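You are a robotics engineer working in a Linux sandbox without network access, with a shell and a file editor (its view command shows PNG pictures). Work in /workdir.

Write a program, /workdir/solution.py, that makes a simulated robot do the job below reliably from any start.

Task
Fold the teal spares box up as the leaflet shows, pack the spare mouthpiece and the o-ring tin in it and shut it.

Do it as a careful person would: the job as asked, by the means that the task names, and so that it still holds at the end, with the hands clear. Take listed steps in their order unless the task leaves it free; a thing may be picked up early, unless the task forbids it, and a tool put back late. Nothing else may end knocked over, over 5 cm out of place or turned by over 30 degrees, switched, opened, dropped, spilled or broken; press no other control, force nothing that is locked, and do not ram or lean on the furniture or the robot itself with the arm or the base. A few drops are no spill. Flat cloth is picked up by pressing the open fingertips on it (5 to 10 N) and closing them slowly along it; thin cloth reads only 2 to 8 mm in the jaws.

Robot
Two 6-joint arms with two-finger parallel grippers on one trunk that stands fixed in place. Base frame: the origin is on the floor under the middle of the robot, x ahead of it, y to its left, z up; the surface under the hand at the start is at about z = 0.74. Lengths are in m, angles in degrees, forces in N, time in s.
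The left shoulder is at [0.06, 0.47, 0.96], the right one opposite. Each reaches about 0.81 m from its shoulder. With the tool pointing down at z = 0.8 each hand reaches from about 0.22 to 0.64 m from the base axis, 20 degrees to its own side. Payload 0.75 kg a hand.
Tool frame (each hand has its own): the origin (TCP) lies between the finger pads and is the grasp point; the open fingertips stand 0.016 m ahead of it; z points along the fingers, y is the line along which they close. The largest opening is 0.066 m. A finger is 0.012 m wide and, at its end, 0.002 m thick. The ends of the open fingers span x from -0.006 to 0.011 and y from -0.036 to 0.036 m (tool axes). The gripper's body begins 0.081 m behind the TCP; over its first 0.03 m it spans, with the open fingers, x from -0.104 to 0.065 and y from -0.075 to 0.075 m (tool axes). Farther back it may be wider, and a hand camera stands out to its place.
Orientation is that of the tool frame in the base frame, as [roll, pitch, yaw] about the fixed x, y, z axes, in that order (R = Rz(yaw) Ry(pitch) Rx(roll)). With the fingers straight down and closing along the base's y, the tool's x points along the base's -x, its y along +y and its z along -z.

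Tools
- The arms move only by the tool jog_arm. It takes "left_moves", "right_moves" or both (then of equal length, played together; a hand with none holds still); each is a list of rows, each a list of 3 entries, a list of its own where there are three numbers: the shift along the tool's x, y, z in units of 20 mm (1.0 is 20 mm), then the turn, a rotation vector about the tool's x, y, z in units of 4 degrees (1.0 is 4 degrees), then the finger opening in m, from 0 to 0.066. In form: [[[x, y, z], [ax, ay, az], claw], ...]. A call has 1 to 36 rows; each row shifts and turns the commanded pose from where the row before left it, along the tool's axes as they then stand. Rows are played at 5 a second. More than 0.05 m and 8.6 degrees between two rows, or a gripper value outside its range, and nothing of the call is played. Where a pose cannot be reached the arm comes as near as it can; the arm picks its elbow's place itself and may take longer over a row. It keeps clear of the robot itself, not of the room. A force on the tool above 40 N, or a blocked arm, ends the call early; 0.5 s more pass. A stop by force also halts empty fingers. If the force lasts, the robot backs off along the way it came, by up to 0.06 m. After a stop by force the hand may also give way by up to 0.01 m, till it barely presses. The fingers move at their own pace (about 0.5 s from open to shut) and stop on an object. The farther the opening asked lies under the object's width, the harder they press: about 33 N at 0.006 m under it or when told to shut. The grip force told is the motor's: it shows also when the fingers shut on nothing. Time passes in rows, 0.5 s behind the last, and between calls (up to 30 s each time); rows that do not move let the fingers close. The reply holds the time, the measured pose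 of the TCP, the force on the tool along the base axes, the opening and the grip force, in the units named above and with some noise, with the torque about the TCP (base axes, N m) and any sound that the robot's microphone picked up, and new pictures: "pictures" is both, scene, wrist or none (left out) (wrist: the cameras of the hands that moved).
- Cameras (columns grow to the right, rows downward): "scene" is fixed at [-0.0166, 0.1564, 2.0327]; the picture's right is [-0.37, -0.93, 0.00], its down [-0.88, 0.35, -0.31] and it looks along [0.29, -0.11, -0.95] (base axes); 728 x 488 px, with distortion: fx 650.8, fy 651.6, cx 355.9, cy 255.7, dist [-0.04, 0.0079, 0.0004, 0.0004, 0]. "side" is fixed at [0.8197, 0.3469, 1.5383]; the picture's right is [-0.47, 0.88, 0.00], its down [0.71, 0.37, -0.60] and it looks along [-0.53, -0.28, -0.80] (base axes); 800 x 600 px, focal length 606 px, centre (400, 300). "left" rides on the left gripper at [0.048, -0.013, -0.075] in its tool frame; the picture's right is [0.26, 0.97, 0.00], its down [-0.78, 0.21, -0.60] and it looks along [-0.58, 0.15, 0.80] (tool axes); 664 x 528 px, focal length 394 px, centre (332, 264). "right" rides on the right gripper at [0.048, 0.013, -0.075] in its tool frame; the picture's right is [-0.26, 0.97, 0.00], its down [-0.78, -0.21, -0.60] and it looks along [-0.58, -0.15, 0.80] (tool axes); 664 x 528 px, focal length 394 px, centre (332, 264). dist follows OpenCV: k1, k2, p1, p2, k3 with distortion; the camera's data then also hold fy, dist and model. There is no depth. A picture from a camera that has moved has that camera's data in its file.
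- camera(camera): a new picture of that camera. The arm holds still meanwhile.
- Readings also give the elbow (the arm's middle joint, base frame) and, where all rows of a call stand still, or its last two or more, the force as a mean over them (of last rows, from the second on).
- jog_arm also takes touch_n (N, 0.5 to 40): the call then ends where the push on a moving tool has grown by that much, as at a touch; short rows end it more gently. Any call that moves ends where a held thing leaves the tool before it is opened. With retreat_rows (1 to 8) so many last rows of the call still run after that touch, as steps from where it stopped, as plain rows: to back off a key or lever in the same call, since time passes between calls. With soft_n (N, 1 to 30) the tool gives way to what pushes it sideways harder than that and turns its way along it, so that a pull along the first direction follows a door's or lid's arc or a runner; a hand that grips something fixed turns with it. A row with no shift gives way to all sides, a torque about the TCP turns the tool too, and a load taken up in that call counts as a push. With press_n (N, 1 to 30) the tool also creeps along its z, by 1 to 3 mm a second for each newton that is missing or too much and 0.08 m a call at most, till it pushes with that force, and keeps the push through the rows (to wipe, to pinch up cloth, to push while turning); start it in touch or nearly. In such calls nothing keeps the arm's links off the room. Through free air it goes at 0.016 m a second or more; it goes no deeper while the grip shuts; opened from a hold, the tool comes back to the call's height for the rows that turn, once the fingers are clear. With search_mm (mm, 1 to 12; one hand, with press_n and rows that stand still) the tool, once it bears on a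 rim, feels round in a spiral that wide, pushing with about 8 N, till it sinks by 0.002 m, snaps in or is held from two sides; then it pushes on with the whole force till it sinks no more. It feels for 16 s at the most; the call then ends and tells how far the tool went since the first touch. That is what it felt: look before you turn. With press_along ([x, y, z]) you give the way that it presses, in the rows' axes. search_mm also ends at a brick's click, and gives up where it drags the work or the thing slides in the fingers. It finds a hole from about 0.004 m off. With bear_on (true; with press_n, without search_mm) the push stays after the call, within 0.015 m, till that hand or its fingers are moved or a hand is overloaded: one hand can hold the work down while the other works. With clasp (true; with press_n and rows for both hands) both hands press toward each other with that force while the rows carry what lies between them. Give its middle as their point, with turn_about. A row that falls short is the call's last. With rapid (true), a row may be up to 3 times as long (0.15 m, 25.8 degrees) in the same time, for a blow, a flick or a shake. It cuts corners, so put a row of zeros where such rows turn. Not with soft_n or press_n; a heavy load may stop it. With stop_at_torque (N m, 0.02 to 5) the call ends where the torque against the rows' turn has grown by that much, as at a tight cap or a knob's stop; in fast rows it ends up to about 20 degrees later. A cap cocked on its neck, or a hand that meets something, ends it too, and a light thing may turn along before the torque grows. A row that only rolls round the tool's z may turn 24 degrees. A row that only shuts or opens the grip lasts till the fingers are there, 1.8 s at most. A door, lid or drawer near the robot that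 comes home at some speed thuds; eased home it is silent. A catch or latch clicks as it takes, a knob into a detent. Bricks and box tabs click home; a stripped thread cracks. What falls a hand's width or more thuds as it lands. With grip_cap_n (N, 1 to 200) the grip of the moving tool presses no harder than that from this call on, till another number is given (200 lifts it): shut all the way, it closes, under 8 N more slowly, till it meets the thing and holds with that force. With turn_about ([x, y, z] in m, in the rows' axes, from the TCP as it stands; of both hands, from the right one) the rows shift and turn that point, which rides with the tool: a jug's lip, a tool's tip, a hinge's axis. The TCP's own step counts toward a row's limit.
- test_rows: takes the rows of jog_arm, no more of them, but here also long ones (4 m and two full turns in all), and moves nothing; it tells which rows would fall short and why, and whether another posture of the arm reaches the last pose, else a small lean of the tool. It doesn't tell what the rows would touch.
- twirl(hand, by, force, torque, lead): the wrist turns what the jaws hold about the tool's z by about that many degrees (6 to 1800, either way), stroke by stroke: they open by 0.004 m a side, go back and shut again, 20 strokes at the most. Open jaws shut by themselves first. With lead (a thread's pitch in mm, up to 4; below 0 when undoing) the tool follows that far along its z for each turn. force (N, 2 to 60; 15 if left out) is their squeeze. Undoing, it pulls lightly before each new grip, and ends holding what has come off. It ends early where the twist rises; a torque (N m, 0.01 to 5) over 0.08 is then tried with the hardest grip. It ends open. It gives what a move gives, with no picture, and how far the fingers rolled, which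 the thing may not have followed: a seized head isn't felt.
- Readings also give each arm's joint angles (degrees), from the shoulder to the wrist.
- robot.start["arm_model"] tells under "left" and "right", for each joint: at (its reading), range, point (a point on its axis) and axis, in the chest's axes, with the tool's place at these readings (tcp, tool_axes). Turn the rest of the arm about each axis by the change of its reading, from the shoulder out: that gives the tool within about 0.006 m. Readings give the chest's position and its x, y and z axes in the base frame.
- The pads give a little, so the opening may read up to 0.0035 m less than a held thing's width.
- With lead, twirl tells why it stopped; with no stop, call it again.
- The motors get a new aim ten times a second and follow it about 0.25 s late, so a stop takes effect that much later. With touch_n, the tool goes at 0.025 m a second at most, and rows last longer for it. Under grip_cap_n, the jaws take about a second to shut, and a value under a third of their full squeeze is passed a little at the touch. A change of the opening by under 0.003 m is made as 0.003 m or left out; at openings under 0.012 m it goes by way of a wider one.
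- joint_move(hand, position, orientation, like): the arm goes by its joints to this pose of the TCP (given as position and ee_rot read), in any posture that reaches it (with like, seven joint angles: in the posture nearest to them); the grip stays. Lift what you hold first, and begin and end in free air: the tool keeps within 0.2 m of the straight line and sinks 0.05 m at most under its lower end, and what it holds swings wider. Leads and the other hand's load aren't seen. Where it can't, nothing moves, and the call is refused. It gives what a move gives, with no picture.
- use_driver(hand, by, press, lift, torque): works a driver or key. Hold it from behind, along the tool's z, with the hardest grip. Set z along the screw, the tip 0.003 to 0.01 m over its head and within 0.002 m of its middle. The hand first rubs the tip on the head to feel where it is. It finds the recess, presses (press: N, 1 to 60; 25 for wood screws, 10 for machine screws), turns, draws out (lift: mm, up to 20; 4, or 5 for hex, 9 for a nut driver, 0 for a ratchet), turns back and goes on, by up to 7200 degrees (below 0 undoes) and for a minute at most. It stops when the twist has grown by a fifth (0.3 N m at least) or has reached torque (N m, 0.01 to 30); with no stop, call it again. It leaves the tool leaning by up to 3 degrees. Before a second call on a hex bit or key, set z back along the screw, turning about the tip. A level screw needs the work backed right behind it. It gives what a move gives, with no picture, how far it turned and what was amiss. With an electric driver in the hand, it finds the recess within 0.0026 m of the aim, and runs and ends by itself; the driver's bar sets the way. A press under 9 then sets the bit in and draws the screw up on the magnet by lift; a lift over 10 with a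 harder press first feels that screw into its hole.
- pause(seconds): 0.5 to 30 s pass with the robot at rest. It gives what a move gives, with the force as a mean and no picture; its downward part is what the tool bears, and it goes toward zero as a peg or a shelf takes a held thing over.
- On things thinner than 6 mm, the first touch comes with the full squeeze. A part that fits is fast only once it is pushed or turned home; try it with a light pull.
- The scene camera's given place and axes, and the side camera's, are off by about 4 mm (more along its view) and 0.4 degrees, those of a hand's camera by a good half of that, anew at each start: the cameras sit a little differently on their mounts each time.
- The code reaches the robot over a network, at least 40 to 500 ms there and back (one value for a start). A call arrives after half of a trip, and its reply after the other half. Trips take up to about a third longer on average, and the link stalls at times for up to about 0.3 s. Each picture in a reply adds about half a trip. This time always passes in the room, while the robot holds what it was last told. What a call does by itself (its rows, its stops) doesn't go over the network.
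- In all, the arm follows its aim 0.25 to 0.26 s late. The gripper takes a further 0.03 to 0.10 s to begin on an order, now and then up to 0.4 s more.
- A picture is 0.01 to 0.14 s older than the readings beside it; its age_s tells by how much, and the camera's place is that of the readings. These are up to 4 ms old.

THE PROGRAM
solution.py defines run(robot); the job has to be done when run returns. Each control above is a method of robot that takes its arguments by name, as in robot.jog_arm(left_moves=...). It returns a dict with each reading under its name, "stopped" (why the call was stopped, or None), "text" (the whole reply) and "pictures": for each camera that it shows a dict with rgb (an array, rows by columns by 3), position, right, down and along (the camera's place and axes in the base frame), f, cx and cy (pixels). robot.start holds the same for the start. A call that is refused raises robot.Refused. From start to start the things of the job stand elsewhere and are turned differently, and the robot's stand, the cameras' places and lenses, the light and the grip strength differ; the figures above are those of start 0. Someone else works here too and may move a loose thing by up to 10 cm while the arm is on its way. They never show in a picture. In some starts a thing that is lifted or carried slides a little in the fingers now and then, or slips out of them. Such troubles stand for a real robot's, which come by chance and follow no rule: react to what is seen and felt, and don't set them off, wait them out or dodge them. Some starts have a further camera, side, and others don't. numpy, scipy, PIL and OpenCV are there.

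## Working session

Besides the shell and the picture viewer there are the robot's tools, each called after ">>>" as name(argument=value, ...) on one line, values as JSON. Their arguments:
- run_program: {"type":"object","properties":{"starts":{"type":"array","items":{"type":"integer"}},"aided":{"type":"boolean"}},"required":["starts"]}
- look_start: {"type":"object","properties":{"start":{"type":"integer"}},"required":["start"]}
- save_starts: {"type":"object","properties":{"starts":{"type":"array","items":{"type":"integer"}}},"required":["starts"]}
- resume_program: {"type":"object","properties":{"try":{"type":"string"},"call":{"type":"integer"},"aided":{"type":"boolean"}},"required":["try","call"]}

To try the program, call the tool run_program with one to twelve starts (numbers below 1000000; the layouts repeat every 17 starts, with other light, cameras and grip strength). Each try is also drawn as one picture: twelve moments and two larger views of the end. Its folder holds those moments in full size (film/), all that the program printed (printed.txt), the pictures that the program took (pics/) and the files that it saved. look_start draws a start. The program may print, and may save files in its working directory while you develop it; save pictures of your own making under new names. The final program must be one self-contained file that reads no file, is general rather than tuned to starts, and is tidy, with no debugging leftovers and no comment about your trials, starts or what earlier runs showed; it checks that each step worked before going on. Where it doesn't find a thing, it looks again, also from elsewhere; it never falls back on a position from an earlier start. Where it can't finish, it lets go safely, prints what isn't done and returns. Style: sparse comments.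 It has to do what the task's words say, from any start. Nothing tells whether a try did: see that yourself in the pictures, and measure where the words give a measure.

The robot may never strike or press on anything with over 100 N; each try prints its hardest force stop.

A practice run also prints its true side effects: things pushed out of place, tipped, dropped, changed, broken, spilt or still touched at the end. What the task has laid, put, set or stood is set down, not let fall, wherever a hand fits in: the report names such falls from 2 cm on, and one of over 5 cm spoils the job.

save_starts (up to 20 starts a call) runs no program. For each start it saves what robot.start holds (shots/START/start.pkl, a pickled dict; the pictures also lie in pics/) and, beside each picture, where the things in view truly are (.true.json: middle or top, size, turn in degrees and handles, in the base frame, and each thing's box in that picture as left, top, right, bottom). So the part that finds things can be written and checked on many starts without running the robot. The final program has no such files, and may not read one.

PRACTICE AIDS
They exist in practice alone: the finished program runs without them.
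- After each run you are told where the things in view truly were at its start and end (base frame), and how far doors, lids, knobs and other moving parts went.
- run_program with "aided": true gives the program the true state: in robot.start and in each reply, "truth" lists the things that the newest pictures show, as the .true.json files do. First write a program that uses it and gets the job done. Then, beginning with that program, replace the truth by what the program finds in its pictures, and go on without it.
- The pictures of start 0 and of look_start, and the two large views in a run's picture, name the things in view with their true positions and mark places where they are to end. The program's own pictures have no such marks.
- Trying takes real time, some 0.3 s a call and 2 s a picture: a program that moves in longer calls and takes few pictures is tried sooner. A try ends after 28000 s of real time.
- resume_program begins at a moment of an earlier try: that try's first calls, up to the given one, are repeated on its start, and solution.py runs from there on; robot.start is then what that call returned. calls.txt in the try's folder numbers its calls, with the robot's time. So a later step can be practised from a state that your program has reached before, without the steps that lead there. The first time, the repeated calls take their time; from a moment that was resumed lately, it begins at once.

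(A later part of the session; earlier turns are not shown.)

```bash
cd /workdir; cat src/c_see.py
```

```text
# ---------------------------------------------------------------- seeing

FINGER = np.array([[-14.0, 36.1, -20], [-1.7, 33, 16], [8.7, 33, 16], [15.8, 49, -20]])
# An estimate with, for each panel, the counts of edge points that bear it out and that don't.
Fit = namedtuple('Fit', 'x cov agree disagree')


def table_grid(low, high, step, height=0.0):
    xs, ys = (np.arange(a, b, step) for a, b in zip(low, high))
    return np.stack(np.broadcast_arrays(xs[:, None], ys, TABLE + height), -1)


def nudged(camera, change):
    return camera[0] + camera[1] @ change[:3], camera[1] @ spin(change[3:])


class Picture:
    def __init__(self, name, data):
        self.name = name
        self.position = 1000 * np.array(data['position'])
        self.axes = Rotation.from_matrix(np.c_[data['right'], data['down'], data['along']]).as_matrix()
        self.K = np.array([[data['f'], 0, data['cx']], [0, data.get('fy', data['f']), data['cy']], [0, 0, 1.0]])
        self.dist = np.array(data.get('dist', np.zeros(5)), float)
        colour = np.array(data['rgb'], np.float32)
        self.red, green, blue = np.moveaxis(colour, 2, 0)
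        self.tint = green + blue - 2 * self.red
        self.teal = self.tint / (green + blue + 40)
        self.orange = np.minimum(self.red - green, self.red - blue - 20) / (self.red + 20)
        self.light = colour.max(2)
        self.dark = 0.2 * np.percentile(self.light, 85) + 10

    def project(self, camera, points):
        q = (points - camera[0]) @ camera[1]
        x, y = (q[..., i] / np.maximum(q[..., 2], 1.0) for i in (0, 1))
        k1, k2, p1, p2, k3 = self.dist
        r2 = np.minimum(x * x + y * y, 2.0)
        k = 1 + r2 * (k1 + r2 * (k2 + r2 * k3))
        x, y = x * k + 2 * p1 * x * y + p2 * (r2 + 2 * x * x), y * k + p1 * (r2 + 2 * y * y) + 2 * p2 * x * y
        return np.stack([x, y], -1) * np.diag(self.K)[:2] + self.K[:2, 2]

    def across(self, camera, points, ways):
        """The points' pixels and the normals of the lines through them."""
        pixels = self.project(camera, points)
        way = self.project(camera, points + 0.1 * ways) - pixels
        return pixels, np.c_[way[:, 1], -way[:, 0]] / (np.linalg.norm(way, axis=1)[:, None] + 1e-9)

    def rays(self, camera, pixels):
        flat = cv2.undistortPoints(np.asarray(pixels, float).reshape(-1, 1, 2), self.K, self.dist)[:, 0]
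        return np.c_[flat, np.ones(len(flat))] @ camera[1].T

    @staticmethod
    def sample(plane, pixels):
        return map_coordinates(plane, [pixels[..., 1] - 0.5, pixels[..., 0] - 0.5], order=1, cval=np.nan)

    def scan(self, pixels, normals, reach, *planes):
        steps = np.arange(-np.ceil(reach) - 4, np.ceil(reach) + 4.1, 0.5)
        line = pixels[:, None] + steps[None, :, None] * normals[:, None]
        beside = normals[:, None, ::-1] * [2, -2]
        return steps, *(sum(self.sample(plane, line + k * beside) for k in (-1, 0, 1)) / 3 for plane in planes)

    @staticmethod
    def centre(steps, weight, best):
        """The weighted middle of the 6 px around each line's best step."""
        window = best[:, None] + np.arange(2, 14)
        weight = np.clip(np.nan_to_num(np.take_along_axis(weight, window, 1)), 0, None) ** 2
        return (weight * steps[window]).sum(1) / (weight.sum(1) + 1e-9)

    def box_edges(self, pixels, normals, band, reach):
        """How far along each normal the teal ends or, where a band's width is given, a brown cut edge crosses it."""
        zoom = np.maximum(band / 3, 1)
        steps, teal, light, tint = self.scan(pixels, normals * zoom[:, None], reach.max(), self.teal, self.light, self.tint)
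        before, at, after = teal[:, 2:-14], teal[:, 8:-8], np.maximum(teal[:, 14:-2], teal[:, 16:])
        rim = (before - np.maximum(after, 0)) * (light[:, 16:] > 1.8 * self.dark) * (after < 0.15)
        flanks = np.minimum(teal[:, :-16], teal[:, 16:])
        cut = 1.5 * (flanks - at) * (flanks > 0.2)
        strength = np.nan_to_num(np.where(band[:, None] > 0, cut, rim)) * (light[:, 2:-14] > 0.7 * self.dark)
        far = abs(steps[8:-8]) * (zoom / reach)[:, None]
        strength[far > 1] = 0
        best = (strength * (1 - 0.3 * far)).argmax(1)
        floor = np.take_along_axis(teal, best[:, None] + [0, 16], 1).min(1)[:, None]
        offset = np.where(band > 0, self.centre(steps, floor - teal, best), self.centre(steps + 0.25, -np.diff(tint), best))
        middle = len(steps) // 2
        visible = ((teal > 0.2) | (light > 2.2 * self.dark))[:, [middle - 8, middle + 8]].all(1)
        return offset * zoom, strength.max(1) > 0.2, visible & ((band == 0) | (band > 2))

    def mount_error(self, mount):
        """How a hand's camera sits off its mount, from the outlines of the open fingers; None if they don't show."""
        points, ways = np.array([(a + t * (b - a), s * unit(b - a)) for s in (1, -1)
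                                 for a, b in zip(FINGER[:-1] * [1, s, 1], FINGER[1:] * [1, s, 1])
                                 for t in np.linspace(0.2, 0.85, 8)]).transpose(1, 0, 2)
        change = np.zeros(6)
        for reach in (28, 12, 5, 3):
            pixels, normals = self.across(nudged(mount, change), points, ways)
            steps, light = self.scan(pixels, normals, reach, self.light)
            rise = np.nan_to_num((light[:, 12:-4] - light[:, 4:-12]) / (light[:, 4:-12] + 30))
            found = rise.max(1) > 0.5
            edges = pixels + self.centre(steps + 0.25, np.diff(light), rise.argmax(1))[:, None] * normals

            def misses(change):
                miss = ((self.project(nudged(mount, change), points) - edges) * normals).sum(1)
                return np.r_[miss * found, change / [4, 4, 4, 0.4, 0.4, 0.4]]

            change = least_squares(misses, change, loss='soft_l1').x
        return change if (abs(misses(change)[:-6][found]) < 1).sum() > 0.75 * len(points) else None

    def find_mouthpiece(self, camera, low, high):
        """The orange lump's middle and the heading of its line of symmetry."""
        grid = table_grid(low, high, 1.0, 10.0)
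        mask = np.nan_to_num(self.sample(self.orange, self.project(camera, grid))) > 0.25
        count, labels, stats, middles = cv2.connectedComponentsWithStats(mask.astype(np.uint8))
        lumps = [i for i in range(1, count) if 600 < stats[i, 4] < 2400 and max(stats[i, 2:4]) < 70]
        if not lumps:
            return None
        lump = max(lumps, key=lambda i: stats[i, 4])
        middle, cells = middles[lump][::-1], np.argwhere(labels == lump)

        def symmetry(heading):
            normal = np.array([-sin(heading), cos(heading)])
            mirrored = cells - 2 * np.outer((cells - middle) @ normal, normal)
            return map_coordinates((labels == lump) * 1.0, mirrored.T, order=1).sum()

        return np.r_[grid[0, 0, :2] + middle, max(range(-90, 90, 4), key=symmetry)]

    def find_tin(self, camera, low, high):
        """The middle of a light disc of the tin's size."""
        grid = table_grid(low, high, 1.0, 17.0)
        view = self.sample(self.red, self.project(camera, grid))
        slope = np.nan_to_num(np.gradient(cv2.GaussianBlur(np.log(view + 20), (0, 0), 1.0)))
        slope /= np.hypot(*slope) + 0.012
        score = 0
        for angle in range(0, 360, 10):
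            outward = np.array([cos(angle), sin(angle)])
            fit = abs(np.tensordot(outward, slope, 1)) - abs(np.tensordot(outward[::-1] * [-1, 1], slope, 1))
            score = score + np.roll(fit, -np.round(22.3 * outward).astype(int), (0, 1)) / 36
        score *= cv2.blur((view > 2.2 * self.dark).astype(np.float32), (31, 31)) > 0.75
        best = np.unravel_index(score.argmax(), score.shape)
        return np.r_[grid[best][:2], 0] if score[best] > 0.5 else None


class Tracker:
    """One Gaussian estimate of the box's place and hinges and of the errors of the arms and cameras."""

    def __init__(self, motion):
        self.arms = motion.arms
        spread = [5.0, 5.0, 2.0] + [0.3] * len(HINGES)
        self.errors, self.mounts, self.carried = {}, {}, {}
        for hand, arm in self.arms.items():
            self.errors[hand] = slice(len(spread), len(spread) + 12)
            spread += [1.0, 0.7, 0.7, 3.0, 3.0, 3.0] + [2.5] * 3 + [4.0] * 3
            start = Picture(hand, motion.robot.start['pictures'][hand])
            self.carried[hand] = (start.position - arm.read.p) @ arm.read.R, arm.read.R.T @ start.axes
        for name in HANDS + ('scene',):
            self.mounts[name] = slice(len(spread), len(spread) + 6)
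            spread += [0.3, 0.3, 0.3, 0.1, 0.1, 0.1] if name in HANDS else [3.0, 3.0, 5.0, 0.4, 0.4, 0.4]
        self.x, self.cov = np.zeros(len(spread)), np.diag(np.square(spread))
        self.unfitted, self.locked = set(HANDS), {'top'}
        for hand, arm in self.arms.items():
            arm.error = self.x[self.errors[hand]]
            self.fit_mount(Picture(hand, motion.robot.start['pictures'][hand]))

    def fit_mount(self, picture):
        if picture.name in self.unfitted and self.arms[picture.name].read.gap > OPEN - 1:
            change = picture.mount_error(self.carried[picture.name])
            if change is not None:
                self.x[self.mounts[picture.name]] = change
                self.unfitted.remove(picture.name)

    def __getitem__(self, hinge):
        return self.x[3 + HINGES.index(hinge)]

    @property
    def place(self):
        return self.x[:3].copy()

    def set(self, index, value, spread):
        self.x[index] = value
        self.cov[index, :] = self.cov[:, index] = 0
        self.cov[index, index] = spread ** 2

    def expect(self, angles, spread=8.0):
        for hinge, angle in angles.items():
            self.set(3 + HINGES.index(hinge), angle, spread)

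    def lock(self, angles):
        self.expect(angles, 0.5)
        self.locked.update(angles)

    def moved_to(self, place, spread=5.0):
        for index, value in enumerate(place):
            self.set(index, value, spread * (1, 1, 0.4)[index])

    def age(self):
        drift = np.zeros(len(self.x))
        drift[3:SHAPE] = [0.75 * (h not in self.locked) for h in HINGES]
        for errors in self.errors.values():
            drift[errors] = [0.02] * 3 + [0.1] * 3 + [0.05] * 3 + [0.2] * 3
        self.cov += np.diag(drift ** 2)

    def camera(self, picture, x=None):
        x = self.x if x is None else x
        p, R = picture.position, picture.axes
        if picture.name in HANDS:
            arm, (offset, axes) = self.arms[picture.name], self.carried[picture.name]
            p, R = arm.true_pose(arm.inverse(p - R @ axes.T @ offset, R @ axes.T), x[self.errors[picture.name]])
            p, R = p + R @ offset, R @ axes
        return nudged((p, R), x[self.mounts[picture.name]])

    def search(self, pictures, span):
        """Puts the box where its shape covers most teal and least else."""
        step, half = 4.0, 76
        grid = table_grid((100, -600), (750, 600), step)
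        views = []
        for picture in pictures:
            camera = self.camera(picture)
            teal, light = (picture.sample(plane, picture.project(camera, grid))
                           for plane in (picture.teal, picture.light))
            views.append((camera[0], np.where(teal > 0.2, 1, -1 * (light > 2.2 * picture.dark)).astype(np.float32)))
        best, middle = (-np.inf, None), np.r_[self.x[:2], TABLE]
        for yaw in self.x[2] + np.arange(-span, span, 3):
            placed, score = placements(np.r_[middle[:2], yaw, self.x[3:SHAPE]]), 0
            for eye, evidence in views:
                mask = np.zeros((2 * half + 1,) * 2, np.float32)
                for panel, R, t in zip(PANELS.values(), *placed):
                    rays = panel.outline @ R.T + t - eye
                    shadow = eye + rays * (TABLE - eye[2]) / np.minimum(rays[:, 2:], -20) - middle
                    cv2.fillConvexPoly(mask, np.round(shadow[:, 1::-1] / step + half).astype(np.int32), 1)
                kernel = 2 * mask - cv2.dilate(mask, np.ones((9, 9)))
                score = score + cv2.filter2D(evidence, -1, kernel, borderType=cv2.BORDER_CONSTANT)
            cell = np.unravel_index(score.argmax(), score.shape)
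            best = max(best, (score[cell], (*grid[cell][:2], yaw)))
        self.moved_to(best[1])

    def edges(self, picture, camera, shape):
        """The rim points that should show: against the background or, as cut edges, against the box itself."""
        placed = placements(shape)
        R, t = (m[RIM_OWNER] for m in placed)
        points, ways = np.einsum('nij,nj->ni', R, RIM) + t, np.einsum('nij,nj->ni', R, RIM_WAY)
        pixels, normals = picture.across(camera, points, ways)
        depth = np.maximum((points - camera[0]) @ camera[1][:, 2], 1)
        scale = np.maximum(picture.K[0, 0] / depth, 1.0)
        hits = np.array([first_hit(placed, camera[0], picture.rays(camera, pixels + k * scale[:, None] * normals))
                         for k in (-5.4, -3, -0.9, 0.9, 3, 5.4)])
        covered = np.isfinite(hits)
        normals[covered[3]] *= -1
        rim = (covered[1:3].all(0) & ~covered[3:].any(0)) | (covered[3:5].all(0) & ~covered[:3].any(0))
        face = R[:, :, 2] * CARD / 2
        band = abs(((picture.project(camera, points + face) - pixels) * normals).sum(1)) * 2
        inner = RIM_CUT & covered[1:5].all(0) & (hits[2:4].min(0) > depth - 3) & (hits[2:4].max(0) > depth + 8)
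        inner &= (band > 1.2) & ((np.cross(ways, face) * (camera[0] - points)).sum(1) > 0)
        facing = (R[:, :, 2] * (camera[0] - points)).sum(1)
        rim &= (abs(facing) * 50 * picture.K[0, 0] > 8 * depth ** 2) | (band > 2)
        keep = (rim | inner) & (depth > 25) & (abs(pixels / picture.red.shape[::-1] - 0.5) < 0.49).all(1)
        toward = (np.sign(facing) * rim)[:, None]
        pixels = picture.project(camera, points + toward * face)
        return [a[keep] for a in (RIM_OWNER, RIM + toward * Z * CARD / 2, pixels, normals, band * inner, scale)]

    def linearise(self, picture, z):
        """The edges, and how they move with the estimate and with this picture's own wobble (the last six of z)."""
        def view(z):
            return nudged(self.camera(picture, z), z[-6:])

        def points(z):
            R, t = placements(z[:SHAPE])
            return np.einsum('nij,nj->ni', R[owner], local) + t[owner]

        camera, index, eps = view(z), np.arange(len(z)), 0.01
        owner, local, pixels, normals, band, scale = self.edges(picture, camera, z[:SHAPE])
        J, world = np.zeros((len(owner), len(z))), points(z)
        here = picture.project(camera, world)
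        for i in np.r_[:SHAPE, index[self.errors.get(picture.name, slice(0))], index[self.mounts[picture.name]],
                       index[-6:]]:
            other = z + eps * (index == i)
            there = picture.project(camera, points(other)) if i < SHAPE else picture.project(view(other), world)
            J[:, i] = ((there - here) * normals).sum(1) / eps
        return owner, pixels, normals, band, scale, J

    def fit(self, pictures):
        n = len(self.x)
        wobbles = np.concatenate([[0.5] * 3 + [0.15] * 3 if p.name in HANDS else [0.2] * 3 + [0.02] * 3
                                  for p in pictures])
        prior = np.diag(np.r_[np.zeros(n), wobbles ** 2])
        prior[:n, :n] = self.cov
        stiffness, mean = np.linalg.inv(prior), np.r_[self.x, np.zeros(len(wobbles))]
        z = mean.copy()
        for limit in (60, 40, 25, 15, 10, 6, 4, 3):
            parts = [(np.zeros((0, len(z))), [], [], [], np.zeros(0, int), np.zeros(0, bool), np.zeros(0, bool))]
            for k, picture in enumerate(pictures):
                own = np.r_[:n, n + 6 * k:n + 6 * k + 6]
                owner, pixels, normals, band, scale, J = self.linearise(picture, z[own])
                if len(J):
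                    spread = np.sqrt(((J @ prior[np.ix_(own, own)]) * J).sum(1))
                    reach = np.maximum(np.clip(3 * spread + 2, 3, limit), 1.2 * scale)
                    miss, found, visible = picture.box_edges(pixels, normals, band, reach)
                    parts.append((J @ np.eye(len(z))[own], miss, reach, scale, owner, found, visible))
            J, miss, reach, scale, owner, found, visible = map(np.concatenate, zip(*parts))
            step, noise = np.zeros(len(z)), np.maximum(reach / 4, 0.8)
            for _ in range(4):
                weight = found / (noise ** 2 + (miss - J @ step) ** 2) * noise / (noise + abs(miss - J @ step) / 2)
                total = stiffness + (J.T * weight) @ J
                step = np.linalg.solve(total, J.T @ (weight * miss) + stiffness @ (mean - z))
            z += step
        agree = found & (abs(miss - J @ step) < np.maximum(1.5, 0.75 * scale))
        counts = (np.bincount(owner[chosen], minlength=len(PANELS)) for chosen in (agree, visible & ~agree))
        return Fit(z[:n], np.linalg.inv(total)[:n, :n], *counts)

    def supposing(self, pictures, angles, shift):
        """The fit if the hinges stand near these angles and the box has slid by about that much."""
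        x, cov = self.x.copy(), self.cov.copy()
        self.cov[:3, :3] += np.diag(np.square([shift, shift, shift / 2]))
        self.expect(angles)
        fit = self.fit(pictures)
        self.x[:], self.cov = x, cov
        return fit

    def update(self, pictures, outcomes=()):
        """Keeps the outcome (hinge angles) that fits best, with the box moved as little as need be."""
        for picture in pictures:
            self.fit_mount(picture)
        self.age()
        trials = []
        for shift, handicap in ((1.0, 0), (4.0, 8), (15.0, 16)):
            for angles in outcomes or [{}]:
                fit = self.supposing(pictures, angles, shift)
                trials.append((fit.agree.sum() - fit.disagree.sum() - handicap, fit, angles, shift))
            _, best, angles, shift = max(trials, key=lambda trial: trial[0])
            if best.disagree.sum() < 0.2 * best.agree.sum():
                break
        for i, hinge in enumerate(HINGES, 1):
            if outcomes and hinge not in self.locked and best.disagree[i] > max(best.agree[i], 10):
                for other in [{**angles, hinge: best.x[2 + i] + change} for change in (-36, -18, 18, 36)]:
                    fit = self.supposing(pictures, other, shift)
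                    if fit.agree.sum() > best.agree.sum() + 12 and fit.disagree.sum() < best.disagree.sum():
                        best, angles = fit, other
        if best.agree.sum() < max(20, 2 * best.disagree.sum()):
            return False
        self.x[:], self.cov = best.x, best.cov
        for arm in self.arms.values():
            arm.goal = Pose(*arm.true_pose(arm.joints), *arm.goal[2:])
        return True
```

```bash
cd /workdir; cat src/d_bench.py; cat src/dev.py; cat src/extra.py; cat build.sh
```

```text
# ---------------------------------------------------------------- moving and looking round the box

def shifted(pose, shift, gap=None):
    return Pose(pose.p + shift, pose.R, pose.gap if gap is None else gap)


def from_above(point, heading, gap):
    return tip(point, aim(heading, 90), gap)


class Bench(Motion):
    """Poses are given in the frame of the box, as far as it is known."""

    def __init__(self, robot):
        super().__init__(robot)
        self.box = Tracker(self)
        self.items = {}

    def world(self, pose, place=None):
        x, y, yaw = self.box.place if place is None else place
        Q = turn(Z, yaw)
        return Pose(Q @ pose.p + [x, y, TABLE], Q @ pose.R, pose.gap, Q @ pose.push)

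    def go(self, step=25.0, rows=1, **ways):
        self.move(step, rows, **{h: [self.world(p) for p in ([w] if isinstance(w, Pose) else w)]
                                 for h, w in ways.items()})

    def fly(self, **poses):
        self.swing(**{h: self.world(p) for h, p in poses.items()})

    def rise(self, *hands, height=105):
        """Takes the push off the hands and lifts them straight up, above the box's walls."""
        goals = {h: self.arms[h].goal for h in hands}
        self.move(**{h: [shifted(p, 0), shifted(p, max(TABLE + height - p.p[2], 0) * Z)] for h, p in goals.items()})

    def approach(self, **poses):
        """Comes to the poses from above and looks once more before anything is touched."""
        self.rise(*poses)
        self.fly(**{h: shifted(p, max(105 - p.p[2], 0) * Z) for h, p in poses.items()})
        self.go(**poses)
        self.check(*[h for h, p in poses.items() if p.gap > 0] or ['scene'])

    def hold_down(self, hand, pose):
        self.go(**{hand: shifted(pose, 4 * Z)})
        self.go(4, **{hand: [shifted(pose, 0), pose]})

    def let_go(self):
        """Opens both hands a little and takes them up and away from the box."""
        for hand, arm in self.arms.items():
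            self.move(**{hand: shifted(arm.goal, 0)})
            self.grip(hand, min(max(arm.read.gap, arm.goal.gap) + 22, OPEN))
            self.move(**{hand: shifted(arm.goal, (20 * Z - 45 * arm.goal.R[:, 2]) * (arm.goal.p[2] < TABLE + 200))})
        self.rise(*HANDS, height=200)

    def stand_back(self):
        """Leaves the fixed camera a free view."""
        self.rise(*HANDS, height=220)
        self.swing(**{h: tip([360, 470 * arm.side, 1000], aim(0, 70), OPEN) for h, arm in self.arms.items()})

    def overlook(self):
        self.rise(*HANDS, height=220)
        self.swing(**{h: tip([360, 200 * arm.side, 980], aim(-90 * arm.side, 75), OPEN) for h, arm in self.arms.items()})

    def watch(self):
        """Both hands' cameras look at the box from their sides."""
        self.rise(*HANDS, height=130)
        heights = {'left': 140 + 2.5 * min(self.box['back'], 30), 'right': 140}
        self.fly(**{h: tip([0, arm.side * heights[h], heights[h]], aim(-90 * arm.side, 62), OPEN)
                    for h, arm in self.arms.items()})

    def picture(self, camera):
        return Picture(camera, self.robot.camera(camera=camera)['pictures'][camera])

    def look(self, *cameras, outcomes=(), span=45):
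        """Brings the estimate up to date; if the pictures don't fit it, the box is sought anew, turned within a span."""
        pictures = {camera: self.picture(camera) for camera in cameras}
        if span < 180 and self.box.update(list(pictures.values()), outcomes):
            return
        pictures['scene'] = pictures.get('scene') or self.picture('scene')
        before = self.box.place
        self.box.search(pictures.values() if span == 180 else [pictures['scene']], span)
        if not self.box.update(list(pictures.values()), outcomes):
            self.box.moved_to(before)
            raise Failed('the box was not recognised')

    def look_round(self, *stands, **how):
        """Looks from one stand after another until the box is recognised."""
        for stand in stands:
            stand()
            try:
                return self.look(*HANDS, 'scene', **how)
            except Failed as trouble:
                print('Looking again: %s.' % trouble)
        raise Failed('the box was not found')

    def check(self, *cameras):
        before = self.box.place
        self.look(*cameras)
        if (abs(self.box.place - before) > [20, 20, 8]).any():
            raise Failed('the box has moved')

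    def survey(self, count=4):
        """Views of the flat blank from several sides tell how each arm truly stands."""
        views = [([0, 70, 140], 62, 0), ([30, 40, 80], 80, 90), ([-40, 30, 70], 50, -10), ([0, 70, 90], 42, 90)]
        self.watch()
        for hand, arm in self.arms.items():
            middle = np.r_[np.clip(self.box.place[:2], [340, -60], [400, 60]), TABLE]
            for point, dip, roll in views[:count] + views[:1]:
                R = aim(-90 * arm.side, dip, -roll * arm.side)
                self.swing(**{hand: tip(middle + np.multiply(point, [1, arm.side, 1]), R, OPEN)})
                self.look(hand)
            self.watch()

    def spot(self, item, camera, near=None):
        picture = self.picture(camera)
        window = ((220, -520), (640, 560)) if near is None else (near[:2] - 75, near[:2] + 75)
        finder = picture.find_tin if item == 'tin' else picture.find_mouthpiece
        return finder(self.box.camera(picture), *window)

    def sightings(self, item):
        """Where it was seen last, where the fixed camera sees it, and then where the hands' cameras do."""
        yield self.items.pop(item, None)
        self.stand_back()
        yield self.spot(item, 'scene')
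        for hand, arm in self.arms.items():
            for y in (380, 230, 80):
                self.stand_back()
                self.swing(**{hand: from_above([280, y * arm.side, TABLE + 230], 0, OPEN)})
                yield self.spot(item, hand)

    def pick(self, item):
        """Takes the item from above; gives the hand that holds it."""
        for place in self.sightings(item):
            if place is None:
                continue
            hand = 'left' if place[1] > self.box.place[1] else 'right'
            self.rise(hand, height=220 if self.box['back'] > 15 else 120)
            for height in (130, 70):
                # The jaws close across the mouthpiece's tube.
                heading = place[2] % 180 - 180 * (hand == 'left') if item == 'mouthpiece' else 0
                self.swing(**{hand: from_above([*place[:2], TABLE + height], heading, OPEN)})
                place = self.spot(item, hand, place)
                if place is None:
                    break
            else:
                self.items[item] = place
                grasp = from_above([*place[:2], TABLE + 3], heading, 46 if item == 'mouthpiece' else 62)
                self.move(12, **{hand: [shifted(grasp, 35 * Z), grasp]})
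                if self.grip(hand, 0, 20) > 15:
                    return hand
                raise Failed('the %s was missed' % item)
        raise Failed('the %s was not found' % item)

    def carry(self, item, hand, pose, height):
        """Sets the held item down at the pose, by way of the given height, and looks where it lies."""
        arm = self.arms[hand]
        start = arm.goal
        way = [shifted(p, (TABLE + height - p.p[2]) * Z) for p in (start, between(start, pose, 0.5), pose)]
        try:
            for target in way + [shifted(pose, 15 * Z), pose]:
                self.move(15, **{hand: target})
                if arm.read.gap < 15:
                    raise Failed('the %s slipped from the fingers' % item)
        except Failed:
            if arm.read.gap >= 15:
                self.move(15, **{hand: [shifted(arm.goal, (way[0].p - arm.goal.p) * Z), way[0], start]})
            raise
        self.grip(hand, min(arm.read.gap + 12, OPEN))
        self.rise(hand, height=90)
        self.grip(hand, OPEN)
        self.items[item] = self.spot(item, hand, pose.p)


# ======== development only
import pickle, copy, os, sys, time
np.set_printoptions(precision=1, suppress=True, linewidth=200)
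TN={'front':'front wall','top':'wall top','inner':'inner wall','back':'back wall','lid':'lid','flap':'lid flap'}
for _s,_n in(('+','right'),('-','left')):
    TN.update({'side'+_s:_n+' side','front ear'+_s:_n+' front ear','back ear'+_s:_n+' back ear','wing'+_s:_n+' lid wing'})
SH={'front':'FW','top':'WT','inner':'IW','back':'BW','lid':'LID','flap':'FL','side+':'S+','side-':'S-','front ear+':'F+','front ear-':'F-','back ear+':'B+','back ear-':'B-','wing+':'W+','wing-':'W-'}
PIV={'front':(0,-59.6),'back':(0,59.6),'side-':(-81,0),'side+':(81,0),'lid':(0,113.7),'flap':(0,225.5),'top':(0,-113.7),'inner':(0,-118.3),'wing-':(-77.5,170.1),'wing+':(77.5,170.1)}
def things(r):
    t=r.get('truth') or []
    if isinstance(t,dict): t=t['things']
    return {x['name'].replace('teal spares box','').strip():x for x in t}
def true_shape(T,old):
    s=np.array(old,float)
    for i,h in enumerate(HINGES):
        if TN[h] in T: s[3+i]=T[TN[h]]['now']
    if '' in T: s[2]=T['']['yaw'] if abs(T['']['yaw']-s[2])>2 else s[2]
    N=list(PANELS); free=[0,1,2]+[3+HINGES.index(h) for h in('back','lid','front','top') if TN[h] not in T]; s0=s.copy()
    def res(z):
        q=s0.copy(); q[free]=z; R,t=placements(q); o=[(z-s0[free])*.02]
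        for h,p in PIV.items():
            if TN[h] in T: k=N.index(h); o.append((R[k]@np.r_[p,0]+t[k]-1000*np.array(T[TN[h]]['pivot']))*[1,1,.5])
        if '' in T: o+=[q[:2]-1000*np.array(T['']['centre'][:2]),[(q[2]-T['']['yaw'])*.8]]
        return np.concatenate(o)
    s[free]=least_squares(res,s[free]).x
    return s
LOG=open('log.txt','w')
def log(*a): print(*a,file=LOG,flush=True)
_print=print
def say(*a): _print(*a); log(*a)
class Count:
    def __init__(s,robot,n=0): s._r=robot; s.n=n; s.start=robot.start; s.Refused=robot.Refused; s.T={}; s.pics=0
    def __getattr__(s,k):
        if k.startswith('_'): raise AttributeError(k)
        f=getattr(s._r,k)
        def g(**kw):
            s.n+=1; r=f(**kw)
            if k=='camera': s.T.update(things(r)); s.pics+=1
            else:
                for l in r['text'].split('\n'):
                    if not l.startswith(('time_s','left_','right_','chest','left joints','right joints','stop')): log('   #%d TEXT'%s.n,l[:200])
                if r.get('stopped'): log('   #%d STOP'%s.n,r['stopped'][:90])
            return r
        return g
_fit=Tracker.fit
def fit(s,pictures):
    r=_fit(s,pictures); s.counts=getattr(s,'counts',[])+['%d/%d'%(r.agree.sum(),r.disagree.sum())]; return r
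Tracker.fit=fit
def freeze(j):
    return copy.deepcopy(dict(arms={h:{k:tuple(v) if isinstance(v,Pose) else v for k,v in a.__dict__.items()} for h,a in j.arms.items()},box={k:v for k,v in j.box.__dict__.items() if k!='arms'},
        job={k:v for k,v in j.__dict__.items() if k not in('arms','box','robot','reply','snaps','looks','steps')}))
def thaw(j,d):
    j.__dict__.update(d['job']); j.__dict__.pop('latched',0); j.box.__dict__.update(d['box'])
    for h,a in j.arms.items():
        a.__dict__.update(d['arms'][h]); a.goal=Pose(*a.goal); a.read=Pose(*a.read); a.error=j.box.x[j.box.errors[h]]
class Dev(Job):
    def look(s,*hands,outcomes=(),**kw):
        s.robot.T={}; s.box.counts=[]; pre=dict(state=freeze(s),hands=hands,outcomes=outcomes,first=s.robot.n+1); ok='FAIL '
        try: super().look(*hands,outcomes=outcomes,**kw); ok=''
        finally:
            x,sd=s.box.x[:SHAPE],np.sqrt(np.diag(s.box.cov))[:SHAPE]; old=s.__dict__.get('shown',np.zeros(SHAPE))
            t=true_shape(s.robot.T,x) if s.robot.T else x.copy(); e=x-t
            txt='[%.0f %.0f %.1f]'%tuple(t[:3])+(' e(%.1f %.1f %.1f)'%tuple(e[:3]) if s.robot.T else '')
            for i,h in enumerate(HINGES,3):
                if abs(t[i]-old[i])>=1.5 or abs(e[i])>=2 or sd[i]>2.5: txt+=' %s%.0f'%(SH[h],t[i])+('(%+.0f)'%e[i] if abs(e[i])>=1 else '')+('~%.0f'%sd[i] if sd[i]>2.5 else ''); old[i]=t[i]
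            s.shown=old; fr=sys._getframe(1)
            while fr.f_code.co_name in('check','approach','get_ready','look_round'): fr=fr.f_back
            log('#%d %s%s %s'%(s.robot.n,ok,'>' if fr.f_code.co_name=='until' else fr.f_code.co_name,''.join(h[0] for h in hands)),txt,'n%d'%len(s.box.counts),max(s.box.counts or ['0/0'],key=lambda c:eval(c.replace('/','-'))))
            pre['true']=t; pre['last']=s.robot.n; s.looks.append(pre); pickle.dump(s.looks,open('looks.pkl','wb'))
    def spot(s,item,camera,near=None):
        s.robot.T={}; r=super().spot(item,camera,near); t=s.robot.T.get({'tin':'o-ring tin','mouthpiece':'spare mouthpiece'}[item])
        log('#%d spot'%s.robot.n,item,camera,r,'' if t is None or r is None else 'e%s'%(r-np.r_[1000*np.array(t['centre'][:2]),t['yaw']+90 if item!='tin' else 0]),'' if r is not None or t is None else 'MISSED %s'%t['centre'])
        return r
    def until(s,what,done,act,outcomes=(),tries=3):
        n=[0]
        def act2():
            n[0]+=1
            try: return act()
            except Failed as e: log('#%d FAILED'%s.robot.n,what,e); raise
        try: super().until(what,done,act2,outcomes,tries)
        finally:
            if n[0]>1: s.retries.append('%s x%d'%(what,n[0]))
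        if n[0]: s.mark(what)
    def mark(s,what):
        s.snaps[s.robot.n]=freeze(s); pickle.dump(s.snaps,open('snaps.pkl','wb')); log('MARK',what,s.robot.n)
    def at(s,h,finger=0,across=3.5):
        a=s.arms[h];p=a.here();Q=turn(Z,s.box.place[2])
        return '%s tip %s off %s F %s o%.1f'%(h[0],Q.T@(p.p+p.R@[across,finger*p.gap/2,16]-np.r_[s.box.place[:2],TABLE]),Q.T@(p.p-a.goal.p),np.round(Q.T@a.force).astype(int),p.gap)
_run=run
def run(robot):
    global Job
    c=Count(robot,RES[1] if RES else 0); t0=time.time()
    if RES: c.start=pickle.load(open('/workdir/shots/0/start.pkl','rb'))
    j=Dev(c); j.snaps={}; j.looks=[]; j.retries=[]; j.stage=0
    if RES:
        sn=pickle.load(open('/workdir/runs/%s/snaps.pkl'%RES[0],'rb')); thaw(j,sn[RES[1]]); j.snaps={k:v for k,v in sn.items() if k<=RES[1]}
    steps=j.steps()
    def wrap(i,f):
        def g(): f(); j.stage=i+1; j.mark('STEP %d'%i)
        return g
    j.steps=lambda:[(w,wrap(i,f)) for i,(w,f) in enumerate(steps) if j.stage<=i<=UPTO]
    Job=lambda robot:j
    _run(c); say('retries:',j.retries,'calls',c.n,'pics',c.pics,'real %.0fs cpu %.0fs'%(time.time()-t0,time.process_time()),time.strftime('%H:%M:%S',time.gmtime(t0)))
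def tru(s,tag,hs=('front','top','inner','front ear+','side+'),cams=('left','scene'),hand='right',finger=-1):
    txt=s.reply['text']; s.robot.T={}
    for c in cams: s.picture(c)
    T=s.robot.T
    say(tag,' '.join('%s%.1f'%(SH[h],T[TN[h]]['now']) for h in hs if TN[h] in T),s.at(hand,finger),'CLICK'*txt.count('click'))

def edge_at(side,lean,yaw,dip,gap):
    R=turn(Z,yaw*side)@turn(Y,lean)@aim(-90*side,dip,-90*side)
    cs=[3.5] if not lean else [-1.7,8.7]; c=min(cs,key=lambda c:c*R[2,0])
    def at(d,w,inward=0.,up=0.): return tip([0,side*d,w],R,gap,side,c,(0,-side*inward,up))
    return at,c
def exp(self):
    hold = pressing(0, 47, -90, 48)
    self.approach(right=level_tip(-1,182,50,gap=OPEN), left=shifted(hold, 80 * Z))
    self.hold_down('left', hold._replace(push=hold.push - 4 * Y))
    def P(c): 
        a=self.arms['right'];p=a.here();Q=turn(Z,self.box.place[2]); return (Q.T@(p.p+p.R@[c,-p.gap/2,16]-np.r_[self.box.place[:2],TABLE]))[1:],np.round(Q.T@a.force).astype(int)[1:]
    for lean,yaw,dip,down,push in ((0,0,83,5,7.5),(0,0,83,5,10),(0,0,83,3,7.5),(20,-6,83,5,7.5),(-20,6,83,5,7.5),(-20,6,83,3,7.5)):
        at,c=edge_at(-1,lean,yaw,dip,OPEN); e=171.5
        for k in range(3):
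            self.go(right=[at(e+9,15),at(e+5.5,3)])
            self.go(2,2,right=[at(e+4.5,0),at(e+4.5,-.5,0,-down)]); a=P(c)
            self.go(2,2,right=[at(e,-.5,5,-down),at(e,-.5,push,-down)]); b=P(c)
            self.go(6,right=[swept(at,116,55.5,t,4,.6+t/60) for t in (0,4,8)]); d=P(c)
            self.robot.T={}; self.picture('left'); self.picture('scene'); T=self.robot.T; t=true_shape(T,self.box.x[:SHAPE])
            say((lean,yaw,dip,down,push),*a,*b,*d,'lift %.0f'%sum(t[3:6]),'dy %.1f'%(t[1]-self.box.place[1]))
            self.go(right=[at(e+2,8),at(e+9,15)])
    raise Failed('end')
Job.fold_front=exp
Job.let_go=lambda s:None
# build.sh final | dev [run call [upto]]
cd /workdir; cat src/a_arm.py src/b_box.py src/c_see.py src/d_bench.py src/e_job.py > solution.py
if [ "$1" = dev ]; then cat src/dev.py >> solution.py
  if [ -n "$2" ] && [ "$2" != - ]; then echo "RES=('$(basename runs/$(echo $2 | sed 's/\./_start/'))',$3)" >> solution.py; else echo "RES=None" >> solution.py; fi
  echo "UPTO=${4:-99}" >> solution.py; [ -f src/extra.py ] && cat src/extra.py >> solution.py
fi; python3 -m py_compile solution.py
```

```bash
cd /workdir; ls runs | tail -20; cat runs/042_start3/log.txt | cut -c1-220 | tail -75
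```

```text
039_start0
040_start0
041_start1
041_start2
041_start3
041_start4
041_start5
041_start6
042_start1
042_start2
042_start3
042_start4
042_start5
042_start6
042_start7
042_start8
043_start5
044_start5
045_start5
046_start7
#192 fold r [346 -11 3.0] e(-2.2 -1.3 -0.2) n1 132/12
#205 > lrs [346 -10 3.1] e(-2.2 -1.6 -0.1) F+87 n3 461/73
MARK fold an ear 205
#210 fold r [346 -10 3.1] e(-2.4 -1.4 -0.3) n3 50/15
#223 > lrs [347 -10 3.2] e(-2.6 -1.4 -0.2) F-88 n3 491/74
MARK fold an ear 223
#227 fold l [347 -10 3.3] e(-2.7 -1.4 -0.4) n1 98/5
#240 > lrs [347 -9 3.4] e(-2.7 -1.2 -0.3) B+88(+2) n3 493/81
MARK fold an ear 240
#245 fold l [347 -9 3.3] e(-3.1 -1.7 -0.1) n1 62/2
#258 > lrs [347 -9 3.5] e(-2.7 -0.9 -0.2) B-87(+1) n3 515/83
MARK fold an ear 258
MARK STEP 3 258
#259 spot mouthpiece scene None  MISSED [0.389, 0.327, 0.749]
#260 spot tin scene [ 328. -279.    0.] e[-4. -3.  0.] 
#264 lift_edge r [347 -9 3.5] e(-2.2 -1.1 -0.2) n3 37/13
#274 > rs [347 -9 3.5] e(-2.8 -1.2 -0.1) WT5(+4)~6 IW14(-3)~5 n6 188/37
MARK lift the front wall 274
#278 roll s [347 -9 3.5] e(-3.1 -1.3 -0.1) WT5(+3)~6 IW14(-3)~5 n1 176/31
   #291 TEXT heard: click, click
#299 > lrs [345 -8 3.4] e(-3.0 -2.4 -0.2) FW90 WT86(+10)~7 IW93~8 S+91 F+90(-2) S-90 F-90(-2) n4 582/92
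MARK latch the front wall 299
MARK STEP 4 299
#300 spot mouthpiece scene None  MISSED [0.389, 0.327, 0.749]
#301 spot tin scene [ 328. -278.    0.] e[-4. -2.  0.] 
#305 slide r [345 -8 3.5] e(-5.1 -2.9 -0.9) n3 66/13
#314 get_under_lid l [349 -34 0.2] e(-2.6 -2.7 -0.3) n1 55/0
#320 get_under_lid ls [350 -37 -0.4] e(-3.6 -1.3 -0.3) n6 292/78
#323 > ls [350 -37 -0.4] e(-3.7 -2.0 -0.3) B+88(+3) n3 294/27
#329 get_under_lid l [352 -36 -1.0] e(-4.7 -2.8 -0.3) B+88(+3) n1 56/0
#335 get_under_lid ls [353 -37 -1.3] e(-4.3 -1.7 -0.4) BW10 LID8 FL2 B+88(+3) n6 291/84
#349 > ls [348 32 0.3] e(-3.4 -2.3 -0.4) BW45 LID25 B+89 B-89(-1) n3 293/36
MARK raise the back wall 349
#354 fold l [349 33 0.0] e(-3.6 -2.5 -0.8) n1 79/6
#363 > ls [348 34 -0.0] e(-3.1 -2.0 -0.2) LID22(+1) FL0 W+91 n3 251/24
MARK fold a wing 363
#368 fold l [349 35 -0.2] e(-3.9 -2.4 -0.3) n1 116/8
#377 > ls [349 37 0.1] e(-4.7 -2.0 -0.6) BW43 LID25 W-90 n9 251/53
MARK fold a wing 377
#382 pinch_flap l [349 37 -0.3] e(-4.6 -3.1 -0.4) n1 146/9
#393 > ls [350 39 -0.7] e(-3.0 -2.3 -0.5) BW22 FL58 n9 127/27
MARK fold the flap 393
#403 fold_lid lrs [352 -5 -0.4] e(-3.3 -3.3 -0.3) n3 613/130
MARK STEP 5 403
#407 put_in lr [352 -5 -0.4] e(-4.0 -3.0 -0.4) n1 490/77
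#410 spot mouthpiece left [387.5 325.7  86. ] e[-1.5 -1.3 -1. ] 
#412 spot mouthpiece left [387.7 326.   86. ] e[-1.3 -1.  -1. ] 
#423 spot mouthpiece left [314.9  -7.4  -2. ] e[  -6.1   -3.4 -179. ] 
#425 > ls [351 -3 -1.5] e(-3.5 -3.8 -0.2) n3 160/50
MARK pack the mouthpiece 425
MARK STEP 6 426
#430 put_in lr [351 -3 -1.5] e(-4.1 -3.1 -0.3) n1 476/77
#433 spot tin right [ 327. -278.    0.] e[-5. -2.  0.] 
#435 spot tin right [ 324. -278.    0.] e[-8. -2.  0.] 
#446 spot tin right [381.2  -3.2   0. ] e[-5.8 -2.2  0. ] 
#448 > rs [351 -3 -1.5] e(0.4 -3.4 0.3) n7 152/50
MARK pack the tin 448
MARK STEP 7 449
#454 shut lr [351 -3 -1.5] e(0.4 -3.2 0.5) n1 180/35
   #455 STOP stopped in row 7 (left hand): the force on the tool passed its limit at 40 N (the readings
#455 FAILED shut the lid stopped in row 7 (left hand): the force on the tool passed its limit at 40 N (the readings are from after the stop); the commanded pose is now the measured one
#467 > lrs [351 0 -1.0] e(-0.6 -3.8 -0.1) n16 596/122
#472 shut lr [351 0 -1.0] e(0.8 -3.1 0.4) n3 181/44
   #473 STOP stopped in row 6 (left hand): the force on the tool passed its limit at 40 N (the readings
#473 FAILED shut the lid stopped in row 6 (left hand): the force on the tool passed its limit at 40 N (the readings are from after the stop); the commanded pose is now the measured one
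#485 > lrs [351 0 -1.0] e(-0.2 -3.6 -0.0) B+91 n8 627/112
#490 shut lr [351 0 -1.0] e(0.7 -3.1 0.3) B+89(+2) n1 172/22
   #491 STOP stopped in row 7 (left hand): the force on the tool passed its limit at 40 N (the readings
#491 FAILED shut the lid stopped in row 7 (left hand): the force on the tool passed its limit at 40 N (the readings are from after the stop); the commanded pose is now the measured one
#503 > lrs [351 0 -1.0] e(0.4 -3.5 -0.0) B+91 n8 614/116
#508 shut lr [351 0 -1.0] e(1.6 -3.0 0.3) B+89(+2) n1 177/34
   #509 STOP stopped in row 6 (left hand): the force on the tool passed its limit at 40 N (the readings
#509 FAILED shut the lid stopped in row 6 (left hand): the force on the tool passed its limit at 40 N (the readings are from after the stop); the commanded pose is now the measured one
#521 > lrs [351 0 -1.0] e(0.3 -3.5 -0.0) B+91 n12 614/107
retries: ['slide the blank into reach x2', 'raise the back wall x2', 'shut the lid x4'] calls 528 pics 143 real 1464s cpu 92s 02:28:57
```

```bash
cd /workdir; cat dev/dry2.py; cat tmp/seq.py; cat tmp/ed.py; ls runs/042_start3
```

```text
# python3 dev/dry2.py [layout...]: kinematic check of the whole job
import sys,pickle,inspect,numpy as np
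from scipy.spatial import cKDTree
for n in('a_arm','b_box','c_see','d_bench','e_job'): exec(compile(open('/workdir/src/%s.py'%n).read(),n,'exec'))
LAY=[(359,-31,-12,379,291,10,393,-251),(298,14,23,315,303,6,345,-227),(277,100,-23,320,405,0,325,-131),(377,-2,25,377,295,-4,372,-233),(404,55,-15,450,399,-6,459,-164),(323,50,28,398,337,-25,378,-184),(371,-112,0,346,234,-3,370,-315),(384,59,-34,390,362,-5,389,-169),(478,-2,-10,455,326,5,460,-217),(304,42,7,320,355,0,341,-186),(425,-92,-12,459,229,-25,490,-318),(389,-123,-1,337,202,-10,366,-351),(297,-43,15,330,246,24,354,-313),(410,-109,21,427,206,29,426,-336),(396,-89,9,394,242,2,451,-318),(435,-48,20,430,289,-27,470,-265),(336,-25,-3,355,300,17,282,-252)]
def boxpts(x,y,z,n=4): return np.array(np.meshgrid(*[np.linspace(*r,n) for r in(x,y,z)])).reshape(3,-1).T
BODY=np.vstack([boxpts((-25,25),(-75,75),(-111,-81),7),boxpts((-104,-25),(-25,25),(-130,-81)),boxpts((25,65),(-30,30),(-100,-68)),boxpts((-35,35),(-38,38),(-200,-111))])
def fingers(gap):
    o=[]
    for z in np.linspace(16,-81,14):
        t=min((16-z)/61,1); x0,x1,th=-1.7-31*t,8.7+14.7*t,1+22*t
        for s in(1,-1):
            for x in(x0,(x0+x1)/2,x1):
                for y in(0,th): o.append([x if y==0 else 4+(x-4)*.6,s*(gap/2+y),z])
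    return np.array(o)
GRID=[]
for P in PANELS.values():
    o=P.outline; g=np.array([[x,y,0] for x in np.arange(o[:,0].min(),o[:,0].max()+1,4) for y in np.arange(o[:,1].min(),o[:,1].max()+1,4)]); GRID.append(g[[cv2.pointPolygonTest(o[:,:2].astype(np.float32),tuple(p[:2]),False)>=0 for p in g]])
RING=np.array([[1,0,0],[-1,0,0],[0,1,0],[0,-1,0],[0,0,1],[0,0,-1],[.7,.7,0],[.7,-.7,0],[-.7,.7,0],[-.7,-.7,0]])*38
class Fake:
    Refused=RuntimeError
    def __init__(s):
        s.start=pickle.load(open('/workdir/shots/0/start.pkl','rb')); s.r={k:v for k,v in s.start.items() if k!='pictures'}; s.A={h:Arm(h) for h in HANDS}; s.P={}; s.calls=0; s.rows=0; s.key=None
        for h,a in s.A.items(): a.take(s.start); s.P[h]=a.read
        s.log={}
    def reply(s):
        for h,p in s.P.items(): s.r.update({h+'_position':p.p/1000,h+'_ee_rot':Rotation.from_matrix(p.R).as_euler('xyz',degrees=True),h+'_opening':max(p.gap,35 if s.job.held else 6 if p.gap<1 else 0)/1000})
        s.r['text']='click click'; s.calls+=1; return dict(s.r)
    def check(s,P,key,free):
        d=s.log.setdefault(key,{}); C={}; x=s.job.box.x[:SHAPE]
        if s.key!=x.tobytes(): s.key=x.tobytes(); s.tree=cKDTree(np.vstack([g@R.T+t for g,R,t in zip(GRID,*placements(x))]))
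        def lo(k,v): d[k]=min(d.get(k,1e9),v)
        for h,p in P.items():
            q=s.A[h].inverse(p.p,p.R); B=BODY@p.R.T+p.p; F=fingers(p.gap)@p.R.T+p.p; H=h[0]
            w=p.p-199.7*p.R[:,2]; el=s.A[h].shoulder+305.9*aim(-s.A[h].side*q[0],q[1]+11.3-90)[:,2]
            ax=np.linspace(w+30*(w-el)/300,el,12); C[h]=np.vstack([B,F,(ax[:,None]+RING).reshape(-1,3)]); lo(H+'q5',min(q[4],146-q[4])); lo(H+'q46',175-max(abs(q[3]),abs(q[5]))); lo(H+'q2',70-q[1]); lo(H+'reach',604-np.linalg.norm(w-s.A[h].shoulder))
            lo(H+'tab',B[:,2].min()-740); lo(H+'ftab',F[:,2].min()-740); lo(H+'box',s.tree.query(B)[0].min())
            if free and h in free: lo(H+'fbox',s.tree.query(F)[0].min())
            A=np.vstack([B,F]); lo(H+'slab',np.hypot(np.maximum(A[:,0]-185,0),np.maximum(A[:,2]-845,0)).min())
            lo(H+'leaf',s.foot-(A[:,0]-(A[:,2]-740)*0.72).max())
            for k,it in s.job.truth.items():
                if not key[0].startswith(('pick','carry')): lo(H+'item',np.hypot(np.maximum(np.linalg.norm(A[:,:2]-it[:2],axis=1)-23,0),np.maximum(A[:,2]-758,0)).min())
        lo('hh',cKDTree(C['left']).query(C['right'])[0].min())
    def jog_arm(s,**kw):
        n=len(next(iter(kw.values()))); s.rows+=n; fr=[]; f=sys._getframe(1); free=None; sub=''
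        while f:
            if f.f_code.co_name=='swing': free=f.f_locals['targets']
            if f.f_code.co_filename=='e_job' or f.f_code.co_name in('pick','carry','survey'): fr.append(f)
            elif not fr and f.f_code.co_filename=='d_bench': sub=f.f_code.co_name
            f=f.f_back
        v={}
        for f in fr: v={**f.f_locals,**v}
        key=(fr[0].f_code.co_name+'.'+sub,fr[0].f_lineno,v.get('name') or v.get('item') or '')
        for i in range(n):
            for h in s.P:
                if h+'_moves' in kw:
                    t,w,g=kw[h+'_moves'][i]; p=s.P[h]
                    assert np.linalg.norm(t)<2.5 and np.linalg.norm(w)<2.15,(t,w,key)
                    s.P[h]=Pose(p.p+p.R@np.array(t)*20,p.R@Rotation.from_rotvec(np.array(w)*4,degrees=True).as_matrix(),g*1000)
            if i%2==0 or i==n-1: s.check(s.P,key,free)
        return s.reply()
    def joint_move(s,hand,position,orientation):
        s.P[hand]=Pose(np.array(position)*1000,Rotation.from_euler('xyz',orientation,degrees=True).as_matrix(),s.P[hand].gap); return s.reply()
    def pause(s,seconds): return s.reply()
Arm.bend=lambda s,q,p:np.zeros(6); Arm.learn=lambda s:None; Tracker.search=lambda s,p:None; Tracker.fit_mount=lambda s,p:None
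class Dry(Job):
    held=False
    def picture(s,c): return None
    def look(s,*h,outcomes=(),span=0):
        s.robot.calls+=len(h); s.pics+=len(h)
        if outcomes: s.box.expect(outcomes[-1])
    def spot(s,item,camera,near=None): s.pics+=1; return s.truth[item].copy()
    def grip(s,hand,gap,force=200):
        s.held=force<100; return super().grip(hand,gap,force)
    def carry(s,item,hand,pose,height): s.truth[item]=np.r_[pose.p[:2],90]; super().carry(item,hand,pose,height)
LIM=dict(q5=18,q46=15,q2=5,reach=12,tab=8,ftab=-4,slab=20,hh=15,box=3,fbox=12,leaf=15,item=6); seen={}
for n in map(int,sys.argv[1:] or [0]):
    L=LAY[n]; fake=Fake(); fake.foot=max(L[0]+197,495); j=fake.job=Dry(fake); j.pics=0; j.box.x[:3]=L[:3]; j.truth={'mouthpiece':np.array([L[3],L[4],L[5]+90.]),'tin':np.array([*L[6:],0.])}
    for a in j.arms.values(): a.sag[:]=0; a.friction[:]=0; a.restart()
    for w,f in j.steps(): f()
    print('layout',n,'calls',fake.calls,'rows',fake.rows,'pics',j.pics)
    for k,d in fake.log.items():
        bad={m:round(float(v)) for m,v in d.items() if v<LIM[m if m=='hh' else m[1:]] and v<seen.get((k,m),1e9)-3}
        for m in bad: seen[k,m]=d[m]
        if bad: print('  ',*k,bad)
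# seq.py run [from [to]]: replays all looks in order with the present code
import sys; __name__='x'
exec(open('/workdir/tmp/replay.py').read())
run,L=looks(sys.argv[1]); lo,hi=[int(a) for a in sys.argv[2:]]+[0,9999][len(sys.argv)-2:]; x=None; t0=time.time(); E=[]
for k,l in L.items():
    if not lo<=k<=hi: continue
    lk=getattr(_job.box,'locked'); box,pics=setup(run,l); box.locked=box.locked|lk
    if x is not None:
        px,pc=box.x.copy(),box.cov.copy(); box.x[:]=x; box.cov=cov
        if pc[0,1]==0: box.moved_to(px[:3],pc[0,0]**.5)
    if k>=int(os.environ.get('LOCK',9999)) and 'inner' not in box.locked: box.lock({'front':90,'top':88,'inner':92,'side+':89.5,'side-':90,'front ear+':90,'front ear-':90})
    box.counts=[]; ok=box.update(pics,l['outcomes']); x,cov=box.x.copy(),box.cov.copy(); e=x[:SHAPE]-l['true']; sd=np.sqrt(np.diag(cov)); E.append(e)
    bad=' '.join('%s%.0f(%+.0f)'%(SH[h],l['true'][i],e[i])+('~%.0f'%sd[i] if sd[i]>2.5 else '') for i,h in enumerate(HINGES,3) if abs(e[i])>=2)
    if bad or not ok or l['outcomes'] or len(E)%5==1: print(k,''.join(h[0] for h in l['hands']),'' if ok else 'POOR',e[:3],bad,'n%d'%len(box.counts),max(box.counts,key=lambda c:eval(c.replace('/','-'))))
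print('rms',np.sqrt((np.array(E)**2).mean(0)),'%.0fs'%(time.time()-t0))
if os.environ.get('DRAW'):
    rows=[draw(box,p) for p in pics]; rows+=[rows[0]*0]*(len(rows)%2); cv2.imwrite('/workdir/tmp/a.png',np.vstack([np.hstack(rows[i:i+2]) for i in range(0,len(rows),2)])); print(box.x[SHAPE:])
def sub(f,a,b,n=1):
    s=open(f).read(); assert s.count(a)>=1,(f,a); assert n==0 or s.count(a)==n,(f,a,s.count(a)); open(f,'w').write(s.replace(a,b))
def between(f,a,b,new):
    s=open(f).read(); i=s.index(a); j=s.index(b,i) if b else len(s); open(f,'w').write(s[:i]+new+s[j:])
A,B,C,D,E=['/workdir/src/%s.py'%n for n in('a_arm','b_box','c_see','d_bench','e_job')]; DEV='/workdir/src/dev.py'
calls.txt
film
film.png
log.txt
looks.pkl
pics
printed.txt
snaps.pkl
solution.py
```

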